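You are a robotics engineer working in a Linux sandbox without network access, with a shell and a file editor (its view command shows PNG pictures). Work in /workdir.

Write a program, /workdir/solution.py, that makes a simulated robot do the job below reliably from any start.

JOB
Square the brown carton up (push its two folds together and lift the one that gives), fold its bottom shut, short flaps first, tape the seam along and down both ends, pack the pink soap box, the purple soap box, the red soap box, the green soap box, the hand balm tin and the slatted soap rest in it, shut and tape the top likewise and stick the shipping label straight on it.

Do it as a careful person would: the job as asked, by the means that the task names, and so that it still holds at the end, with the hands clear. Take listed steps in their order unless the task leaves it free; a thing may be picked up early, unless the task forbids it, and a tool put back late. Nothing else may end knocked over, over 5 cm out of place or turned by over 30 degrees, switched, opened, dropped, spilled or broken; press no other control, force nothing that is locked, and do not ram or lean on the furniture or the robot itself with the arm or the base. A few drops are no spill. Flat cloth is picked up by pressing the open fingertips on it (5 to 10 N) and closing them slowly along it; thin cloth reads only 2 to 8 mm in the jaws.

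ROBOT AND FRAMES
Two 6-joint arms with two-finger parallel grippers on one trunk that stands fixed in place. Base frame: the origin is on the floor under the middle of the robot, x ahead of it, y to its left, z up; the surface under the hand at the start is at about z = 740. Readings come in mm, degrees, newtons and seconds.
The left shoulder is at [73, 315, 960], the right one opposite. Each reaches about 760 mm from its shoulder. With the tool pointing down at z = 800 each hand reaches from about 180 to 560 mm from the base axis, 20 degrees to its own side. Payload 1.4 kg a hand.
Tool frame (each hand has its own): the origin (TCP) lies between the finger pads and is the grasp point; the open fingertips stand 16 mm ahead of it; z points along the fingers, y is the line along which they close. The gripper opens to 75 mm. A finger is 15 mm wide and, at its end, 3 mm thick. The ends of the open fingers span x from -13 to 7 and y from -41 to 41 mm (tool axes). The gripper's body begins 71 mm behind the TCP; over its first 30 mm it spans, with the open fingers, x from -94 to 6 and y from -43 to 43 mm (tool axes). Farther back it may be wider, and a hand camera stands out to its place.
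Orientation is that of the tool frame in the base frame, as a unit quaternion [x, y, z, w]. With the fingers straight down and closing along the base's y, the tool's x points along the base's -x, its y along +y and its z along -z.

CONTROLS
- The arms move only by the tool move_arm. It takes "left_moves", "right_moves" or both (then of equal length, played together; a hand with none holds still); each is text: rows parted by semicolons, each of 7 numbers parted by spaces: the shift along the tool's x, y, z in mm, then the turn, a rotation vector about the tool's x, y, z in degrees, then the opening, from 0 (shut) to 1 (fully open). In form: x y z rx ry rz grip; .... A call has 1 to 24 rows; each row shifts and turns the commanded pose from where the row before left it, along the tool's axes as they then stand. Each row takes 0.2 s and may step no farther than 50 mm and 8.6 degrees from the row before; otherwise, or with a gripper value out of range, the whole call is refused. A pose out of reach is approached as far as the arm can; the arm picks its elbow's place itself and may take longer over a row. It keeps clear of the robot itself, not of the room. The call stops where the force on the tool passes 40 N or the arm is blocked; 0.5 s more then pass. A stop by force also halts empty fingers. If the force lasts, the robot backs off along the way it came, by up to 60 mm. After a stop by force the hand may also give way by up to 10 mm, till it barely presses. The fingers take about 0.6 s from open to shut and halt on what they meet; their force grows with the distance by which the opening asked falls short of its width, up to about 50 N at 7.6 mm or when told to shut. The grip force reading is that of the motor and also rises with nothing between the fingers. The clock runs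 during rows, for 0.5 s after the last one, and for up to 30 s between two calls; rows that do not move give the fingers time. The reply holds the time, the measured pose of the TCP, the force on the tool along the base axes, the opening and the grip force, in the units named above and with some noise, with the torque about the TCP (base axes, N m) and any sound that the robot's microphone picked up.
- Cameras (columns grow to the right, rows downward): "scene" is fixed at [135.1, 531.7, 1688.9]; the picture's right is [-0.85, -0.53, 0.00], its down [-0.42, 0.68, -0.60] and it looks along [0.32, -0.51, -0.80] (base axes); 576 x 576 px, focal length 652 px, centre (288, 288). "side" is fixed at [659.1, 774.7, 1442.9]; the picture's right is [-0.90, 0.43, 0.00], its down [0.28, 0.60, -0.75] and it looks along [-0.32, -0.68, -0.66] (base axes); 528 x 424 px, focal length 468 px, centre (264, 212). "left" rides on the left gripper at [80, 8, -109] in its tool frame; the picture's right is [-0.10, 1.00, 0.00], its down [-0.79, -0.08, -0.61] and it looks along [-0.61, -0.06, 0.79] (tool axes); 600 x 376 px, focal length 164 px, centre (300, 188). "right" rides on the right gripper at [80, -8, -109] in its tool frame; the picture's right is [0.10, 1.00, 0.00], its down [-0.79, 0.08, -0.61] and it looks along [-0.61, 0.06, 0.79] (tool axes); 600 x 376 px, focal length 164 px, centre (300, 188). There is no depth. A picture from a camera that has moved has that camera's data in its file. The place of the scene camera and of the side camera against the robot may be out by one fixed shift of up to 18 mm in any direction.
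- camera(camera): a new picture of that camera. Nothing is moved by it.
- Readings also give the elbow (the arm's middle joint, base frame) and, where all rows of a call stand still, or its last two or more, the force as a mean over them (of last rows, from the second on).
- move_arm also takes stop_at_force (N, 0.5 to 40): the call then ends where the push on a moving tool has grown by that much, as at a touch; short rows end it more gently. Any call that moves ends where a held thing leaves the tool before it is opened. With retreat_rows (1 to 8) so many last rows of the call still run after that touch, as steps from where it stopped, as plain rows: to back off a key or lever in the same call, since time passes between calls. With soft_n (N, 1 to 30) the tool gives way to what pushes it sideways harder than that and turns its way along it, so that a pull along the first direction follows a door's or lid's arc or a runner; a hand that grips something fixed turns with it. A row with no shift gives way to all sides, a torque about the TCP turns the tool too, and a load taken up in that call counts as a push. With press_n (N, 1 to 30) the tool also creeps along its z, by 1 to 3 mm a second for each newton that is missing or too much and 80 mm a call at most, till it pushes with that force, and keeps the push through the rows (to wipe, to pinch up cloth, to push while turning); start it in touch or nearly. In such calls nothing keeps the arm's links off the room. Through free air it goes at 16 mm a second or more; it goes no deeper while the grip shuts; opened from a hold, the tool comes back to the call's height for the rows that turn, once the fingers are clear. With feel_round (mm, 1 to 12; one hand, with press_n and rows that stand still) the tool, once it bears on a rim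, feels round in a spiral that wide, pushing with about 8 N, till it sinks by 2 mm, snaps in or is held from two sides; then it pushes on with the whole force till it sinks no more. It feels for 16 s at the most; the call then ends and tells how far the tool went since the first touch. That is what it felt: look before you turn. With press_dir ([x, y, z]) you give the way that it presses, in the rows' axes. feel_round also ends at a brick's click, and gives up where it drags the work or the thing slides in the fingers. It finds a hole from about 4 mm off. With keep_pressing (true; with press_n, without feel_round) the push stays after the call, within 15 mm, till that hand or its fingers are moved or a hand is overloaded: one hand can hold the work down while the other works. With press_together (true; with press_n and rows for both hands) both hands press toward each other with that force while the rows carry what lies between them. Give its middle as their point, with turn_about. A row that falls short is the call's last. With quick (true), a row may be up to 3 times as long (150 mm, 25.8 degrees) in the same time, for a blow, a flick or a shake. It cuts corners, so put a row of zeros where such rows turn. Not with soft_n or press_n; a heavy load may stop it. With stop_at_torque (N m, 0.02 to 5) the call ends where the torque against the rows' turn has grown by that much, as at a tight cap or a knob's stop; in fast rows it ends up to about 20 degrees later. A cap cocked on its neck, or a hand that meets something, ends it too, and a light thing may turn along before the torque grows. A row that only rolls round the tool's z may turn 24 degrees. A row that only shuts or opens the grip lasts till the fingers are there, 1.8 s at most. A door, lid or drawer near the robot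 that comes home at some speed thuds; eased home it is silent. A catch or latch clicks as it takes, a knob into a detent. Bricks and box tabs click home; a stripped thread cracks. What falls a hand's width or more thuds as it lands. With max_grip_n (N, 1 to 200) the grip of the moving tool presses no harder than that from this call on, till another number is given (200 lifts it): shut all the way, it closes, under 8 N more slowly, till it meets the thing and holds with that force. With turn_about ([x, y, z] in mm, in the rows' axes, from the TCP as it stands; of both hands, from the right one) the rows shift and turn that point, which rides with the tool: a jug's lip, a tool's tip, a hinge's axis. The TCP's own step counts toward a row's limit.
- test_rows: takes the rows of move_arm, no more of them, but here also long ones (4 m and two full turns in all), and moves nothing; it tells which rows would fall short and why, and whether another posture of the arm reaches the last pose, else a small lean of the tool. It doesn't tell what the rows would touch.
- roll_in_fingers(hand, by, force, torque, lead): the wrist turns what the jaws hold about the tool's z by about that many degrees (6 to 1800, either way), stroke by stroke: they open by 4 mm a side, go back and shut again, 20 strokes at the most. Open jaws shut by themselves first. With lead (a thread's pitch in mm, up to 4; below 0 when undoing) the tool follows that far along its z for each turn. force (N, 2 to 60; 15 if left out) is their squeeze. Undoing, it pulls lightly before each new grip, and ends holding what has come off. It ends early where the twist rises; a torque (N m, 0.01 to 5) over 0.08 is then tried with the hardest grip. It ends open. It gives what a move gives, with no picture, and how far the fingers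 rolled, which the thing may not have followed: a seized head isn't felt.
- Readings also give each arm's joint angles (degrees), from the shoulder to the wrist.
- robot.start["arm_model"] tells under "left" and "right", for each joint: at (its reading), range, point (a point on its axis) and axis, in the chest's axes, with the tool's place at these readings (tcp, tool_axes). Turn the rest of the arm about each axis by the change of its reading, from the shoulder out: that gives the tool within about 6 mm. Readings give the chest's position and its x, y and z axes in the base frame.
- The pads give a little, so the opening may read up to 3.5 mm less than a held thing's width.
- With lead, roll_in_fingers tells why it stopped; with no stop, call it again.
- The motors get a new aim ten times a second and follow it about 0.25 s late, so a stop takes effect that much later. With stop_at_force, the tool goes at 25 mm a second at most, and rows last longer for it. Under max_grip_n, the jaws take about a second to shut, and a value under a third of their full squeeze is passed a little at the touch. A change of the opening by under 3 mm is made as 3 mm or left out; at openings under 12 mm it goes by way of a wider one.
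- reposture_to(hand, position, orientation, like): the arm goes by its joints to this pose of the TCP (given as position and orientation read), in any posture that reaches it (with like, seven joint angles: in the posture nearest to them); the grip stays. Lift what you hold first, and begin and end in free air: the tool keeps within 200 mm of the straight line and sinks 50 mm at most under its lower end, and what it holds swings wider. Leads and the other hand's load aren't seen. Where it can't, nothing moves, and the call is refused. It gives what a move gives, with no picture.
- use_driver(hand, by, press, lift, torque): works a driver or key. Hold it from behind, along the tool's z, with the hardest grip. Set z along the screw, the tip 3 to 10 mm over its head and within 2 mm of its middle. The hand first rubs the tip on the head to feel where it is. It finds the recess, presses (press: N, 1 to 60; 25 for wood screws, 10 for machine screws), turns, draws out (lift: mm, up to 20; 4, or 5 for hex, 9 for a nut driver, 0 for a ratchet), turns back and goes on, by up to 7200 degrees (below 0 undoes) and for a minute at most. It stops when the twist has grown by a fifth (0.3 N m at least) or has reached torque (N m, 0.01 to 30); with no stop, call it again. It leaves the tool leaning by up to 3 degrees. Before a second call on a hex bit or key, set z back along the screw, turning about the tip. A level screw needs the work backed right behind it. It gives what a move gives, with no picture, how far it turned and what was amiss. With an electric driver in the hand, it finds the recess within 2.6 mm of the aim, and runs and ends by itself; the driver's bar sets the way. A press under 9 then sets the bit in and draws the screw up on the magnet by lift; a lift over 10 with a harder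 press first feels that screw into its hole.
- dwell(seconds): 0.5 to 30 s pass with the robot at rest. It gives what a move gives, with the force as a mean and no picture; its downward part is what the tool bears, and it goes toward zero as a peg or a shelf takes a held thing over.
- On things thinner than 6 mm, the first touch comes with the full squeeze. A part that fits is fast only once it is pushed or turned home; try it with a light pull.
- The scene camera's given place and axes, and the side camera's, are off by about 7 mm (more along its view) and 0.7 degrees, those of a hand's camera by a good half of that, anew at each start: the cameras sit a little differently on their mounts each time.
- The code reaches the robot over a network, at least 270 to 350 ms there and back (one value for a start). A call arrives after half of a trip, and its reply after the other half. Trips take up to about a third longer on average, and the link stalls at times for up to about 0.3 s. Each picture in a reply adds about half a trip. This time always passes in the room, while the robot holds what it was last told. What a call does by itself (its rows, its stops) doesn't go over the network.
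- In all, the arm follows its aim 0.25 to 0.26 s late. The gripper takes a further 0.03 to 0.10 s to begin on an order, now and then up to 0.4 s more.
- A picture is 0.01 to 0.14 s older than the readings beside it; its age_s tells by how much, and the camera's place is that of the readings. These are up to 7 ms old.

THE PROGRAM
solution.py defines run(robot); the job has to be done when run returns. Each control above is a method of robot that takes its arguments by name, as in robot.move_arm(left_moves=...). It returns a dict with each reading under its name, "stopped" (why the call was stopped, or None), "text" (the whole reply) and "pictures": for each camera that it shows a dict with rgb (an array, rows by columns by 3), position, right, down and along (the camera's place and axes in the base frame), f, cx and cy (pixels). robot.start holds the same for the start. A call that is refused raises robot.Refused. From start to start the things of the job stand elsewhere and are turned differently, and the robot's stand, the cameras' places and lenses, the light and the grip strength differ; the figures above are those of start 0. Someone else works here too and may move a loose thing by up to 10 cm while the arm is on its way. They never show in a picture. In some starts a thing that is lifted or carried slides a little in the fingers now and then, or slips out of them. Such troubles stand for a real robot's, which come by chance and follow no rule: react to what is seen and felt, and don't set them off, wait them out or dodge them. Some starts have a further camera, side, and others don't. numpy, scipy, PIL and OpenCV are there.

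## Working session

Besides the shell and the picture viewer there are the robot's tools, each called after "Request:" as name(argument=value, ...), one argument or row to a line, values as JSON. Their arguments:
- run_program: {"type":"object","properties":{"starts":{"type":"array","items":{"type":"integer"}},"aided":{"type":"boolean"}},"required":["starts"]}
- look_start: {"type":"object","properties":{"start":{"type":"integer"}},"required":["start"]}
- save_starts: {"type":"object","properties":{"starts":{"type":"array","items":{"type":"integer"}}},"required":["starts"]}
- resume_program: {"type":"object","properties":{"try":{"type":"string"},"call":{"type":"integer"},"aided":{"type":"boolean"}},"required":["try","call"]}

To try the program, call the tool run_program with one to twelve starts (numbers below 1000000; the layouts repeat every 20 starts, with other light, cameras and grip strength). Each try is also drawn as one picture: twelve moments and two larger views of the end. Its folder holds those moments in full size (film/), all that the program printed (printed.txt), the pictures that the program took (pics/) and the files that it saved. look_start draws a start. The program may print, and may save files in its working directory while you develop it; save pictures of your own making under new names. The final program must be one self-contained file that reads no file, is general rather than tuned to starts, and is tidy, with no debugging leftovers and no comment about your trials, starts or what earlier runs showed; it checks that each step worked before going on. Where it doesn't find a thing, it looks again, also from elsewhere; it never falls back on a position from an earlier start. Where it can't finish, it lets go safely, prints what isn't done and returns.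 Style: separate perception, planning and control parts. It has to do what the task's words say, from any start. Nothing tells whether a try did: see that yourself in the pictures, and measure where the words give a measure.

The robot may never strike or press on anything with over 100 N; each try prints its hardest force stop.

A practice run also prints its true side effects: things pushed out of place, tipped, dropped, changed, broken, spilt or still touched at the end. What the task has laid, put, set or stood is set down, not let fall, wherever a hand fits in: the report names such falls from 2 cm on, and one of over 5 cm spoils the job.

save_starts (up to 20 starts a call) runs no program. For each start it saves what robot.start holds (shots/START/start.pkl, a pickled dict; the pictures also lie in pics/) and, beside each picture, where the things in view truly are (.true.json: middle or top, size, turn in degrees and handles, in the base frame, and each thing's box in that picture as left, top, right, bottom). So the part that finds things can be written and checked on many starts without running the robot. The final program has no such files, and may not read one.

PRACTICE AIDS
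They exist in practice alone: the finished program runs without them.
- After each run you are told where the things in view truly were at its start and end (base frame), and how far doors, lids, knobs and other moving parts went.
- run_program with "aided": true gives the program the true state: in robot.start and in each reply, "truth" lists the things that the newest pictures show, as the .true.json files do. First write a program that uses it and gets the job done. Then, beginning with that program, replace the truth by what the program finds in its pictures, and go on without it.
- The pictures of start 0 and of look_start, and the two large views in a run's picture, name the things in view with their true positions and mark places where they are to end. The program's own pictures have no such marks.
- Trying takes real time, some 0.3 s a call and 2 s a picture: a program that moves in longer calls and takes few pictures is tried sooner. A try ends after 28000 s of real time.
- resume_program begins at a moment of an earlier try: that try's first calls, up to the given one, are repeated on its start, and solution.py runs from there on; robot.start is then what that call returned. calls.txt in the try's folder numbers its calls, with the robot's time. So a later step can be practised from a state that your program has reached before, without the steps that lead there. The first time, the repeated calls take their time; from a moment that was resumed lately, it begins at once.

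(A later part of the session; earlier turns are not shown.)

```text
truly, at the start (base frame, mm): brown carton middle [293.0, 27.0, 742.0], turned -97.0 degrees; pink soap box middle [250.0, 331.0, 766.0], turned -78.0 degrees; brown carton inside top [248.0, 32.0, 823.0], turned -97.0 degrees; purple soap box middle [264.0, 242.0, 766.0], turned -80.0 degrees; red soap box middle [362.0, 348.0, 766.0], turned -82.0 degrees; green soap box middle [376.0, 260.0, 766.0], turned -84.0 degrees; hand balm tin middle [460.0, 366.0, 763.0], turned -81.0 degrees; slatted soap rest middle [490.0, 278.0, 760.0], turned 9.0 degrees; shipping label middle [429.0, -467.0, 826.0], turned -79.0 degrees; brown carton left wall middle [296.0, 57.0, 748.0], turned to 2.0 degrees (shut 90.0, open 0.0); brown carton left bottom flap middle [210.0, 67.0, 748.0], turned to 0.0 degrees (shut 90.0, open 0.0); order board middle [368.0, 304.0, 745.0], turned -81.0 degrees; brown carton front bottom flap middle [202.0, 38.0, 742.0], turned to 0.0 degrees (shut 90.0, open 0.0); brown carton left top flap middle [383.0, 46.0, 748.0], turned to 0.0 degrees (shut 90.0, open 0.0); brown carton front top flap middle [383.0, 16.0, 742.0], turned to 0.0 degrees (shut 90.0, open 0.0); brown carton back wall middle [273.0, -132.0, 751.0], turned to 178.0 degrees (shut 90.0, open 0.0)
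truly, at the end (base frame, mm): brown carton middle [490.0, -52.0, 792.0], turned -136.0 degrees; pink soap box middle [467.0, 37.0, 763.0], turned -47.0 degrees; purple soap box middle [408.0, -32.0, 763.0], turned 133.0 degrees; red soap box middle [466.0, 37.0, 794.0], turned -47.0 degrees; green soap box middle [407.0, -31.0, 794.0], turned 133.0 degrees; slatted soap rest middle [409.0, -32.0, 819.0], turned -136.0 degrees; shipping label middle [411.0, 32.0, 845.0], turned -46.0 degrees; red tape gun middle [368.0, -338.0, 780.0], turned 12.0 degrees; order board middle [368.0, 304.0, 745.0], turned -81.0 degrees; packing tool board middle [382.0, -413.0, 745.0], turned -79.0 degrees; label feeder middle [454.0, -462.0, 788.0], turned -79.0 degrees; brown carton right wall middle [353.0, -72.0, 792.0], turned to 89.9 degrees (shut 90.0, open 0.0); brown carton right top flap middle [382.0, -44.0, 839.0], turned to 90.0 degrees (shut 90.0, open 0.0); brown carton back wall middle [376.0, 64.0, 792.0], turned to 90.1 degrees (shut 90.0, open 0.0); brown carton back top flap middle [404.0, 35.0, 843.0], turned to 90.2 degrees (shut 90.0, open 0.0); brown carton left top flap middle [484.0, 56.0, 839.0], turned to 89.9 degrees (shut 90.0, open 0.0)
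truly, parts that move: brown carton left wall turns from 90 (shut) to 0 (open) degrees: 2 at the start, 2 to 135 on the way, 89.9 at the end; brown carton left bottom flap turns from 90 (shut) to 0 (open) degrees: 0 at the start, 0 to 157.1 on the way, 89.7 at the end; brown carton front bottom flap turns from 90 (shut) to 0 (open) degrees: 0 at the start, -1.8 to 90.4 on the way, 90 at the end; brown carton left top flap turns from 90 (shut) to 0 (open) degrees: 0 at the start, 0 to 91.8 on the way, 89.9 at the end; brown carton front top flap turns from 90 (shut) to 0 (open) degrees: 0 at the start, -4.2 to 90.3 on the way, 90.2 at the end; brown carton back wall turns from 90 (shut) to 0 (open) degrees: 178 at the start, 45 to 178 on the way, 90.1 at the end; brown carton back bottom flap turns from 90 (shut) to 0 (open) degrees: 0 at the start, -13.3 to 90.3 on the way, 90 at the end; brown carton back top flap turns from 90 (shut) to 0 (open) degrees: 0 at the start, 0 to 90.3 on the way, 90.2 at the end

start 109: the program ran to its end; ended at 401 s after 209 calls; force stops 0; side effects: pk gun is still touched; pk carton back bottom is still touched; pk carton front bottom is still touched; picture: runs/090_start109/film.png
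truly, at the start (base frame, mm): brown carton middle [363.0, 51.0, 742.0], turned -89.0 degrees; pink soap box middle [291.0, 333.0, 766.0], turned -83.0 degrees; brown carton inside top [318.0, 50.0, 823.0], turned -89.0 degrees; purple soap box middle [298.0, 243.0, 766.0], turned -85.0 degrees; red soap box middle [404.0, 341.0, 766.0], turned -87.0 degrees; green soap box middle [410.0, 251.0, 766.0], turned -89.0 degrees; hand balm tin middle [503.0, 350.0, 763.0], turned -86.0 degrees; slatted soap rest middle [526.0, 260.0, 760.0], turned 4.0 degrees; shipping label middle [478.0, -448.0, 826.0], turned -85.0 degrees; order board middle [407.0, 296.0, 745.0], turned -86.0 degrees; brown carton back bottom flap middle [274.0, -110.0, 751.0], turned to 0.0 degrees (shut 90.0, open 0.0); brown carton front bottom flap middle [271.0, 49.0, 742.0], turned to 0.0 degrees (shut 90.0, open 0.0); brown carton back wall middle [365.0, -109.0, 751.0], turned to 178.0 degrees (shut 90.0, open 0.0); brown carton left bottom flap middle [275.0, 80.0, 748.0], turned to 0.0 degrees (shut 90.0, open 0.0); brown carton right wall middle [366.0, -139.0, 745.0], turned to 2.0 degrees (shut 90.0, open 0.0); brown carton left wall middle [362.0, 81.0, 748.0], turned to 2.0 degrees (shut 90.0, open 0.0)
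truly, at the end (base frame, mm): brown carton middle [397.0, -99.0, 871.0], turned -24.0 degrees; pink soap box middle [291.0, 333.0, 766.0], turned -83.0 degrees; brown carton inside top [430.0, -24.0, 916.0], turned -24.0 degrees; purple soap box middle [298.0, 243.0, 766.0], turned -85.0 degrees; red soap box middle [404.0, 341.0, 766.0], turned -87.0 degrees; green soap box middle [410.0, 251.0, 766.0], turned -89.0 degrees; hand balm tin middle [503.0, 350.0, 763.0], turned -86.0 degrees; slatted soap rest middle [526.0, 260.0, 760.0], turned 4.0 degrees; shipping label middle [478.0, -448.0, 826.0], turned -85.0 degrees; brown carton left bottom flap middle [367.0, 2.0, 916.0], turned to 93.4 degrees (shut 90.0, open 0.0); brown carton front bottom flap middle [413.0, -62.0, 922.0], turned to 90.4 degrees (shut 90.0, open 0.0); red tape gun middle [555.0, -236.0, 1086.0], turned -108.0 degrees; brown carton back bottom flap middle [452.0, 11.0, 922.0], turned to 90.3 degrees (shut 90.0, open 0.0); brown carton left wall middle [330.0, 20.0, 871.0], turned to 87.6 degrees (shut 90.0, open 0.0); brown carton back wall middle [469.0, 48.0, 871.0], turned to 92.4 degrees (shut 90.0, open 0.0); brown carton right bottom flap middle [498.0, -53.0, 917.0], turned to 91.3 degrees (shut 90.0, open 0.0)
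truly, parts that move: brown carton back bottom flap turns from 90 (shut) to 0 (open) degrees: 0 at the start, -13.9 to 90.3 on the way, 90.3 at the end; brown carton front bottom flap turns from 90 (shut) to 0 (open) degrees: 0 at the start, -1.7 to 90.4 on the way, 90.4 at the end; brown carton back wall turns from 90 (shut) to 0 (open) degrees: 178 at the start, 45 to 178 on the way, 92.4 at the end; brown carton left bottom flap turns from 90 (shut) to 0 (open) degrees: 0 at the start, 0 to 157.1 on the way, 93.4 at the end; brown carton right wall turns from 90 (shut) to 0 (open) degrees: 2 at the start, 2 to 135 on the way, 87.6 at the end; brown carton left wall turns from 90 (shut) to 0 (open) degrees: 2 at the start, 2 to 135 on the way, 87.6 at the end; brown carton back top flap turns from 90 (shut) to 0 (open) degrees: 0 at the start, -0.8 to 1.1 on the way, 1 at the end; brown carton right top flap turns from 90 (shut) to 0 (open) degrees: -0 at the start, -0 to -0 on the way, 0 at the end
tape seam: the right hand can't reach that far
tape seam: the right hand can't reach that far
tape seam: the right hand can't reach that far
tape seam: the right hand can't reach that far
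tape seam: the right hand can't reach that far

start 112: the program ran to its end; ended at 1328 s after 702 calls; force stops 0; side effects: none; picture: runs/090_start112/film.png
truly, at the start (base frame, mm): pink soap box middle [391.0, 263.0, 766.0], turned -11.0 degrees; brown carton inside top [355.0, 50.0, 823.0], turned -87.0 degrees; purple soap box middle [478.0, 241.0, 766.0], turned -13.0 degrees; red soap box middle [418.0, 372.0, 766.0], turned -15.0 degrees; green soap box middle [506.0, 351.0, 766.0], turned -17.0 degrees; hand balm tin middle [441.0, 470.0, 763.0], turned -14.0 degrees; slatted soap rest middle [534.0, 463.0, 760.0], turned 76.0 degrees; shipping label middle [470.0, -470.0, 826.0], turned -93.0 degrees; brown carton front bottom flap middle [308.0, 48.0, 742.0], turned to 0.0 degrees (shut 90.0, open 0.0); brown carton left bottom flap middle [311.0, 78.0, 748.0], turned to 0.0 degrees (shut 90.0, open 0.0); brown carton back bottom flap middle [317.0, -112.0, 751.0], turned to 0.0 degrees (shut 90.0, open 0.0); brown carton left wall middle [398.0, 83.0, 748.0], turned to 2.0 degrees (shut 90.0, open 0.0); brown carton back wall middle [409.0, -107.0, 751.0], turned to 178.0 degrees (shut 90.0, open 0.0); brown carton left top flap middle [485.0, 88.0, 748.0], turned to 0.0 degrees (shut 90.0, open 0.0); brown carton front top flap middle [491.0, 58.0, 742.0], turned to 0.0 degrees (shut 90.0, open 0.0); order board middle [462.0, 361.0, 745.0], turned -14.0 degrees
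truly, at the end (base frame, mm): brown carton middle [464.0, -19.0, 792.0], turned -152.0 degrees; pink soap box middle [465.0, 75.0, 763.0], turned 116.0 degrees; purple soap box middle [385.0, 26.0, 763.0], turned -64.0 degrees; red soap box middle [465.0, 75.0, 794.0], turned -64.0 degrees; green soap box middle [386.0, 26.0, 794.0], turned 116.0 degrees; hand balm tin middle [477.0, 82.0, 821.0], turned 26.0 degrees; slatted soap rest middle [385.0, 26.0, 819.0], turned -153.0 degrees; shipping label middle [404.0, 82.0, 845.0], turned -62.0 degrees; red tape gun middle [439.0, -332.0, 780.0], turned -3.0 degrees; packing tool board middle [438.0, -407.0, 745.0], turned -93.0 degrees; order board middle [462.0, 361.0, 745.0], turned -14.0 degrees; label feeder middle [496.0, -472.0, 788.0], turned -93.0 degrees; brown carton back wall middle [386.0, 125.0, 792.0], turned to 90.1 degrees (shut 90.0, open 0.0); brown carton back top flap middle [406.0, 89.0, 843.0], turned to 90.2 degrees (shut 90.0, open 0.0); brown carton left top flap middle [488.0, 87.0, 839.0], turned to 89.9 degrees (shut 90.0, open 0.0); brown carton right top flap middle [362.0, 19.0, 839.0], turned to 89.9 degrees (shut 90.0, open 0.0)
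truly, parts that move: brown carton front bottom flap turns from 90 (shut) to 0 (open) degrees: 0 at the start, 0 to 90.4 on the way, 90 at the end; brown carton left bottom flap turns from 90 (shut) to 0 (open) degrees: 0 at the start, 0 to 156.7 on the way, 89.7 at the end; brown carton back bottom flap turns from 90 (shut) to 0 (open) degrees: 0 at the start, -13.3 to 90.4 on the way, 90 at the end; brown carton left wall turns from 90 (shut) to 0 (open) degrees: 2 at the start, 2 to 135 on the way, 89.9 at the end; brown carton back wall turns from 90 (shut) to 0 (open) degrees: 178 at the start, 45 to 178 on the way, 90.1 at the end; brown carton left top flap turns from 90 (shut) to 0 (open) degrees: 0 at the start, 0 to 90 on the way, 89.9 at the end; brown carton front top flap turns from 90 (shut) to 0 (open) degrees: 0 at the start, -2.7 to 90.3 on the way, 90.2 at the end; brown carton back top flap turns from 90 (shut) to 0 (open) degrees: 0 at the start, 0 to 90.3 on the way, 90.2 at the end
pack the purple soap box: the carton has been moved
pack the green soap box: the carton has been moved
pack the green soap box: the carton has been moved

start 114: the program ran to its end; ended at 1416 s after 739 calls; force stops 1, the hardest at 47 N; side effects: pk dish was dropped, not set down; picture: runs/090_start114/film.png
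truly, at the start (base frame, mm): brown carton middle [303.0, 6.0, 742.0], turned -93.0 degrees; pink soap box middle [346.0, 417.0, 766.0], turned -175.0 degrees; brown carton inside top [258.0, 8.0, 823.0], turned -93.0 degrees; purple soap box middle [256.0, 414.0, 766.0], turned -177.0 degrees; red soap box middle [349.0, 304.0, 766.0], turned -179.0 degrees; green soap box middle [259.0, 301.0, 766.0], turned 179.0 degrees; hand balm tin middle [354.0, 204.0, 763.0], turned -178.0 degrees; slatted soap rest middle [262.0, 186.0, 760.0], turned -88.0 degrees; shipping label middle [373.0, -521.0, 826.0], turned -101.0 degrees; brown carton left wall middle [304.0, 36.0, 748.0], turned to 2.0 degrees (shut 90.0, open 0.0); brown carton left bottom flap middle [217.0, 40.0, 748.0], turned to 0.0 degrees (shut 90.0, open 0.0); brown carton front bottom flap middle [212.0, 11.0, 742.0], turned to 0.0 degrees (shut 90.0, open 0.0); brown carton back wall middle [294.0, -154.0, 751.0], turned to 178.0 degrees (shut 90.0, open 0.0); brown carton back bottom flap middle [203.0, -149.0, 751.0], turned to 0.0 degrees (shut 90.0, open 0.0); brown carton left top flap middle [392.0, 31.0, 748.0], turned to 0.0 degrees (shut 90.0, open 0.0); brown carton front top flap middle [394.0, 1.0, 742.0], turned to 0.0 degrees (shut 90.0, open 0.0)
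truly, at the end (base frame, mm): brown carton middle [447.0, -79.0, 792.0], turned -153.0 degrees; pink soap box middle [451.0, 16.0, 763.0], turned 116.0 degrees; purple soap box middle [372.0, -31.0, 763.0], turned -64.0 degrees; red soap box middle [448.0, 13.0, 794.0], turned 113.0 degrees; green soap box middle [367.0, -33.0, 794.0], turned -64.0 degrees; hand balm tin middle [417.0, 12.0, 821.0], turned -165.0 degrees; slatted soap rest middle [193.0, 240.0, 756.0], turned 69.0 degrees; shipping label middle [418.0, -41.0, 845.0], turned -64.0 degrees; red tape gun middle [360.0, -382.0, 780.0], turned -10.0 degrees; order board middle [304.0, 316.0, 745.0], turned -175.0 degrees; packing tool board middle [351.0, -454.0, 745.0], turned -101.0 degrees; label feeder middle [399.0, -526.0, 788.0], turned -101.0 degrees; brown carton right top flap middle [346.0, -39.0, 839.0], turned to 90.0 degrees (shut 90.0, open 0.0); brown carton right wall middle [310.0, -57.0, 792.0], turned to 89.9 degrees (shut 90.0, open 0.0); brown carton back wall middle [372.0, 67.0, 792.0], turned to 90.1 degrees (shut 90.0, open 0.0); brown carton back top flap middle [390.0, 31.0, 843.0], turned to 90.2 degrees (shut 90.0, open 0.0)
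truly, parts that move: brown carton left wall turns from 90 (shut) to 0 (open) degrees: 2 at the start, 2 to 135 on the way, 89.9 at the end; brown carton left bottom flap turns from 90 (shut) to 0 (open) degrees: 0 at the start, 0 to 152.1 on the way, 89.7 at the end; brown carton front bottom flap turns from 90 (shut) to 0 (open) degrees: 0 at the start, -0.1 to 90.3 on the way, 90 at the end; brown carton back wall turns from 90 (shut) to 0 (open) degrees: 178 at the start, 45 to 178 on the way, 90.1 at the end; brown carton back bottom flap turns from 90 (shut) to 0 (open) degrees: 0 at the start, -9.3 to 90.4 on the way, 90 at the end; brown carton left top flap turns from 90 (shut) to 0 (open) degrees: 0 at the start, 0 to 91.6 on the way, 90 at the end; brown carton front top flap turns from 90 (shut) to 0 (open) degrees: 0 at the start, -5.1 to 90.3 on the way, 90.3 at the end; brown carton back top flap turns from 90 (shut) to 0 (open) degrees: 0 at the start, -1.2 to 90.3 on the way, 90.2 at the end
pack the purple soap box: the purple soap box has been moved
hold and fold over: a move ended early (stopped in row 9 (left hand): the force on the tool passed its limit at 47 N (the readings are from after the stop); the commanded pose is now the measured one)
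hold and fold over: the flap isn't in the fingers
stick label: the carton has been moved

start 116: the program ran to its end; ended at 1089 s after 544 calls; force stops 0; side effects: none; picture: runs/090_start116/film.png
truly, at the start (base frame, mm): brown carton middle [315.0, 25.0, 742.0], turned -93.0 degrees; pink soap box middle [281.0, 357.0, 766.0], turned -102.0 degrees; brown carton inside top [271.0, 27.0, 823.0], turned -93.0 degrees; purple soap box middle [258.0, 270.0, 766.0], turned -104.0 degrees; red soap box middle [390.0, 328.0, 766.0], turned -106.0 degrees; green soap box middle [367.0, 241.0, 766.0], turned -108.0 degrees; hand balm tin middle [487.0, 304.0, 763.0], turned -105.0 degrees; slatted soap rest middle [478.0, 211.0, 760.0], turned -15.0 degrees; shipping label middle [374.0, -492.0, 826.0], turned -97.0 degrees; brown carton front bottom flap middle [224.0, 29.0, 742.0], turned to 0.0 degrees (shut 90.0, open 0.0); brown carton left bottom flap middle [229.0, 59.0, 748.0], turned to 0.0 degrees (shut 90.0, open 0.0); brown carton left wall middle [317.0, 55.0, 748.0], turned to 2.0 degrees (shut 90.0, open 0.0); brown carton back wall middle [307.0, -135.0, 751.0], turned to 178.0 degrees (shut 90.0, open 0.0); brown carton back bottom flap middle [216.0, -131.0, 751.0], turned to 0.0 degrees (shut 90.0, open 0.0); brown carton left top flap middle [404.0, 50.0, 748.0], turned to 0.0 degrees (shut 90.0, open 0.0); brown carton front top flap middle [406.0, 20.0, 742.0], turned to 0.0 degrees (shut 90.0, open 0.0)
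truly, at the end (base frame, mm): brown carton middle [293.0, 56.0, 792.0], turned 60.0 degrees; pink soap box middle [338.0, -27.0, 763.0], turned 151.0 degrees; purple soap box middle [385.0, 54.0, 763.0], turned -30.0 degrees; red soap box middle [341.0, -21.0, 794.0], turned 150.0 degrees; green soap box middle [384.0, 54.0, 794.0], turned -30.0 degrees; hand balm tin middle [334.0, -33.0, 821.0], turned 149.0 degrees; slatted soap rest middle [531.0, 171.0, 756.0], turned 52.0 degrees; shipping label middle [374.0, -492.0, 826.0], turned -97.0 degrees; red tape gun middle [370.0, -355.0, 780.0], turned -8.0 degrees; packing tool board middle [348.0, -426.0, 745.0], turned -97.0 degrees; order board middle [378.0, 284.0, 745.0], turned -105.0 degrees; label feeder middle [400.0, -495.0, 788.0], turned -97.0 degrees; brown carton left top flap middle [309.0, -79.0, 880.0], turned to 0.1 degrees (shut 90.0, open 0.0); brown carton right top flap middle [421.0, 113.0, 880.0], turned to 1.3 degrees (shut 90.0, open 0.0); brown carton front top flap middle [293.0, 56.0, 884.0], turned to -0.1 degrees (shut 90.0, open 0.0); brown carton left wall middle [309.0, -80.0, 792.0], turned to 88.0 degrees (shut 90.0, open 0.0)
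truly, parts that move: brown carton front bottom flap turns from 90 (shut) to 0 (open) degrees: 0 at the start, -2.1 to 90.4 on the way, 90.2 at the end; brown carton left bottom flap turns from 90 (shut) to 0 (open) degrees: 0 at the start, 0 to 154.2 on the way, 90 at the end; brown carton left wall turns from 90 (shut) to 0 (open) degrees: 2 at the start, 2 to 135 on the way, 88 at the end; brown carton back wall turns from 90 (shut) to 0 (open) degrees: 178 at the start, 45 to 178 on the way, 92 at the end; brown carton back bottom flap turns from 90 (shut) to 0 (open) degrees: 0 at the start, -14.1 to 90.4 on the way, 90.3 at the end; brown carton left top flap turns from 90 (shut) to 0 (open) degrees: 0 at the start, 0 to 4.3 on the way, 0.1 at the end; brown carton front top flap turns from 90 (shut) to 0 (open) degrees: 0 at the start, -0.2 to 0.9 on the way, -0.1 at the end; brown carton back top flap turns from 90 (shut) to 0 (open) degrees: 0 at the start, -0.6 to 3.7 on the way, 0.9 at the end
pack the purple soap box: a move ended early (stopped in row 3 (left hand): the held thing left the tool; the commanded pose is now the measured one)
The purple soap box slipped out of the fingers.
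pack the slatted soap rest: a move ended early (stopped in row 15 (left hand): the held thing left the tool; the commanded pose is now the measured one)
The slatted soap rest slipped out of the fingers.
pack the slatted soap rest: the slatted soap rest has been moved
pack the slatted soap rest: the slatted soap rest has been moved
pack the slatted soap rest: the slatted soap rest has been moved
pack the slatted soap rest: the slatted soap rest has been moved

start 117: the program ran to its end; ended at 1544 s after 813 calls; force stops 0; side effects: none; picture: runs/090_start117/film.png
truly, at the start (base frame, mm): brown carton middle [288.0, 27.0, 742.0], turned -96.0 degrees; pink soap box middle [263.0, 332.0, 766.0], turned -85.0 degrees; brown carton inside top [244.0, 32.0, 823.0], turned -96.0 degrees; purple soap box middle [266.0, 242.0, 766.0], turned -87.0 degrees; red soap box middle [375.0, 336.0, 766.0], turned -89.0 degrees; green soap box middle [379.0, 246.0, 766.0], turned -91.0 degrees; hand balm tin middle [475.0, 343.0, 763.0], turned -88.0 degrees; slatted soap rest middle [495.0, 251.0, 760.0], turned 2.0 degrees; shipping label middle [399.0, -460.0, 826.0], turned -100.0 degrees; brown carton left wall middle [291.0, 57.0, 748.0], turned to 2.0 degrees (shut 90.0, open 0.0); brown carton back wall middle [271.0, -132.0, 751.0], turned to 178.0 degrees (shut 90.0, open 0.0); brown carton front bottom flap middle [197.0, 37.0, 742.0], turned to 0.0 degrees (shut 90.0, open 0.0); brown carton left bottom flap middle [204.0, 67.0, 748.0], turned to 0.0 degrees (shut 90.0, open 0.0); brown carton back bottom flap middle [180.0, -122.0, 751.0], turned to 0.0 degrees (shut 90.0, open 0.0); brown carton front top flap middle [379.0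, 18.0, 742.0], turned to 0.0 degrees (shut 90.0, open 0.0); brown carton left top flap middle [378.0, 48.0, 748.0], turned to 0.0 degrees (shut 90.0, open 0.0)
truly, at the end (base frame, mm): brown carton middle [457.0, -30.0, 792.0], turned -144.0 degrees; pink soap box middle [441.0, 64.0, 763.0], turned -56.0 degrees; brown carton inside top [409.0, 36.0, 748.0], turned -144.0 degrees; purple soap box middle [373.0, 5.0, 763.0], turned 125.0 degrees; red soap box middle [442.0, 65.0, 794.0], turned -56.0 degrees; green soap box middle [371.0, 4.0, 794.0], turned 124.0 degrees; hand balm tin middle [450.0, 72.0, 821.0], turned -41.0 degrees; slatted soap rest middle [369.0, 6.0, 819.0], turned -145.0 degrees; shipping label middle [406.0, -463.0, 826.0], turned -101.0 degrees; red tape gun middle [387.0, -319.0, 780.0], turned -9.0 degrees; order board middle [377.0, 291.0, 745.0], turned -88.0 degrees; packing tool board middle [377.0, -393.0, 745.0], turned -99.0 degrees; label feeder middle [427.0, -465.0, 788.0], turned -100.0 degrees; brown carton back wall middle [360.0, 102.0, 792.0], turned to 90.1 degrees (shut 90.0, open 0.0); brown carton back top flap middle [384.0, 69.0, 843.0], turned to 90.3 degrees (shut 90.0, open 0.0); brown carton left top flap middle [466.0, 78.0, 839.0], turned to 90.0 degrees (shut 90.0, open 0.0)
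truly, parts that move: brown carton left wall turns from 90 (shut) to 0 (open) degrees: 2 at the start, 2 to 134.5 on the way, 89.9 at the end; brown carton back wall turns from 90 (shut) to 0 (open) degrees: 178 at the start, 45.5 to 178 on the way, 90.1 at the end; brown carton front bottom flap turns from 90 (shut) to 0 (open) degrees: 0 at the start, -4.8 to 90.4 on the way, 90 at the end; brown carton left bottom flap turns from 90 (shut) to 0 (open) degrees: 0 at the start, 0 to 156.8 on the way, 89.7 at the end; brown carton back bottom flap turns from 90 (shut) to 0 (open) degrees: 0 at the start, -14 to 90.3 on the way, 90 at the end; brown carton front top flap turns from 90 (shut) to 0 (open) degrees: 0 at the start, -6.4 to 90.3 on the way, 90.3 at the end; brown carton left top flap turns from 90 (shut) to 0 (open) degrees: 0 at the start, 0 to 93 on the way, 90 at the end; brown carton back top flap turns from 90 (shut) to 0 (open) degrees: 0 at the start, -0.2 to 90.3 on the way, 90.3 at the end
stand up: the carton has been moved
stand up: the carton has been moved
tape seam: the tape didn't go on in one strip
stick label: the carton has been moved
stick label: the carton has been moved
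stick label: the carton has been moved
stick label: the carton has been moved
stick label: the carton has been moved

start 119: the program ran to its end; ended at 1312 s after 675 calls; force stops 1, the hardest at 45 N; side effects: none; picture: runs/090_start119/film.png
truly, at the start (base frame, mm): brown carton middle [389.0, 21.0, 742.0], turned -82.0 degrees; pink soap box middle [371.0, 317.0, 766.0], turned -79.0 degrees; brown carton inside top [345.0, 14.0, 823.0], turned -82.0 degrees; purple soap box middle [383.0, 228.0, 766.0], turned -81.0 degrees; red soap box middle [483.0, 332.0, 766.0], turned -83.0 degrees; green soap box middle [495.0, 243.0, 766.0], turned -85.0 degrees; hand balm tin middle [582.0, 347.0, 763.0], turned -82.0 degrees; slatted soap rest middle [610.0, 258.0, 760.0], turned 8.0 degrees; shipping label middle [496.0, -463.0, 826.0], turned -95.0 degrees; brown carton back bottom flap middle [321.0, -151.0, 751.0], turned to 0.0 degrees (shut 90.0, open 0.0); brown carton front bottom flap middle [299.0, 8.0, 742.0], turned to 0.0 degrees (shut 90.0, open 0.0); brown carton left bottom flap middle [298.0, 38.0, 748.0], turned to 0.0 degrees (shut 90.0, open 0.0); brown carton back wall middle [412.0, -137.0, 751.0], turned to 178.0 degrees (shut 90.0, open 0.0); brown carton left wall middle [385.0, 51.0, 748.0], turned to 2.0 degrees (shut 90.0, open 0.0); brown carton back top flap middle [502.0, -124.0, 751.0], turned to 0.0 degrees (shut 90.0, open 0.0); brown carton front top flap middle [479.0, 34.0, 742.0], turned to 0.0 degrees (shut 90.0, open 0.0)
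truly, at the end (base frame, mm): brown carton middle [470.0, -91.0, 792.0], turned -151.0 degrees; pink soap box middle [468.0, 1.0, 763.0], turned -56.0 degrees; purple soap box middle [394.0, -46.0, 763.0], turned 116.0 degrees; red soap box middle [470.0, 1.0, 794.0], turned -57.0 degrees; green soap box middle [387.0, -48.0, 794.0], turned 110.0 degrees; hand balm tin middle [452.0, -38.0, 821.0], turned -56.0 degrees; slatted soap rest middle [480.0, -62.0, 774.0], turned 29.0 degrees; shipping label middle [451.0, -55.0, 845.0], turned -62.0 degrees; red tape gun middle [472.0, -324.0, 780.0], turned -4.0 degrees; packing tool board middle [467.0, -398.0, 745.0], turned -95.0 degrees; order board middle [489.0, 288.0, 745.0], turned -83.0 degrees; label feeder middle [523.0, -465.0, 788.0], turned -95.0 degrees; brown carton right top flap middle [368.0, -54.0, 839.0], turned to 89.9 degrees (shut 90.0, open 0.0); brown carton right wall middle [333.0, -73.0, 792.0], turned to 89.9 degrees (shut 90.0, open 0.0); brown carton front top flap middle [451.0, -56.0, 843.0], turned to 90.2 degrees (shut 90.0, open 0.0); brown carton back wall middle [392.0, 52.0, 792.0], turned to 90.1 degrees (shut 90.0, open 0.0)
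truly, parts that move: brown carton back bottom flap turns from 90 (shut) to 0 (open) degrees: 0 at the start, -9.6 to 90.4 on the way, 90 at the end; brown carton front bottom flap turns from 90 (shut) to 0 (open) degrees: 0 at the start, -1.9 to 90.4 on the way, 90 at the end; brown carton left bottom flap turns from 90 (shut) to 0 (open) degrees: 0 at the start, 0 to 154.6 on the way, 89.7 at the end; brown carton back wall turns from 90 (shut) to 0 (open) degrees: 178 at the start, 45 to 178 on the way, 90.1 at the end; brown carton left wall turns from 90 (shut) to 0 (open) degrees: 2 at the start, 2 to 135 on the way, 89.9 at the end; brown carton back top flap turns from 90 (shut) to 0 (open) degrees: 0 at the start, 0 to 90.3 on the way, 90.2 at the end; brown carton front top flap turns from 90 (shut) to 0 (open) degrees: 0 at the start, -7.2 to 90.3 on the way, 90.2 at the end; brown carton right bottom flap turns from 90 (shut) to 0 (open) degrees: -0 at the start, -0.2 to 156.9 on the way, 89.7 at the end
pack the slatted soap rest: OpenCV(4.12.0) /io/opencv/modules/imgproc/src/imgwarp.cpp:1713: error: (-215:Assertion failed) dst.cols < SHRT_MAX && dst.rows < SHRT_MAX && src.cols < SHRT_MAX && src.rows < SHRT_MAX in function 'remap'

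hold and fold over: a move ended early (stopped in row 9 (left hand): the force on the tool passed its limit at 45 N (the readings are from after the stop); the commanded pose is now the measured one)
stick label: the left hand can't reach that far
```

```bash
cd /workdir; ls; wc -l src/*
```

```text
__pycache__
base.py
dev
dr
dry.py
exp.py
exp0.py
kin.py
lg
lib1.py
mk
old
pics
rs
runs
sh
shots
solution.py
src
start0
tmp
tools.py
   106 src/a_geometry.py
   155 src/b_arm.py
   245 src/c_things.py
   270 src/d_vision.py
   180 src/e_find.py
    54 src/f_plan.py
   465 src/g_poses.py
   117 src/h_arms.py
   172 src/i_cell.py
   320 src/j_steps.py
   403 src/k_steps.py
    99 src/m_run.py
   122 src/y_dev.py
  2708 total
```

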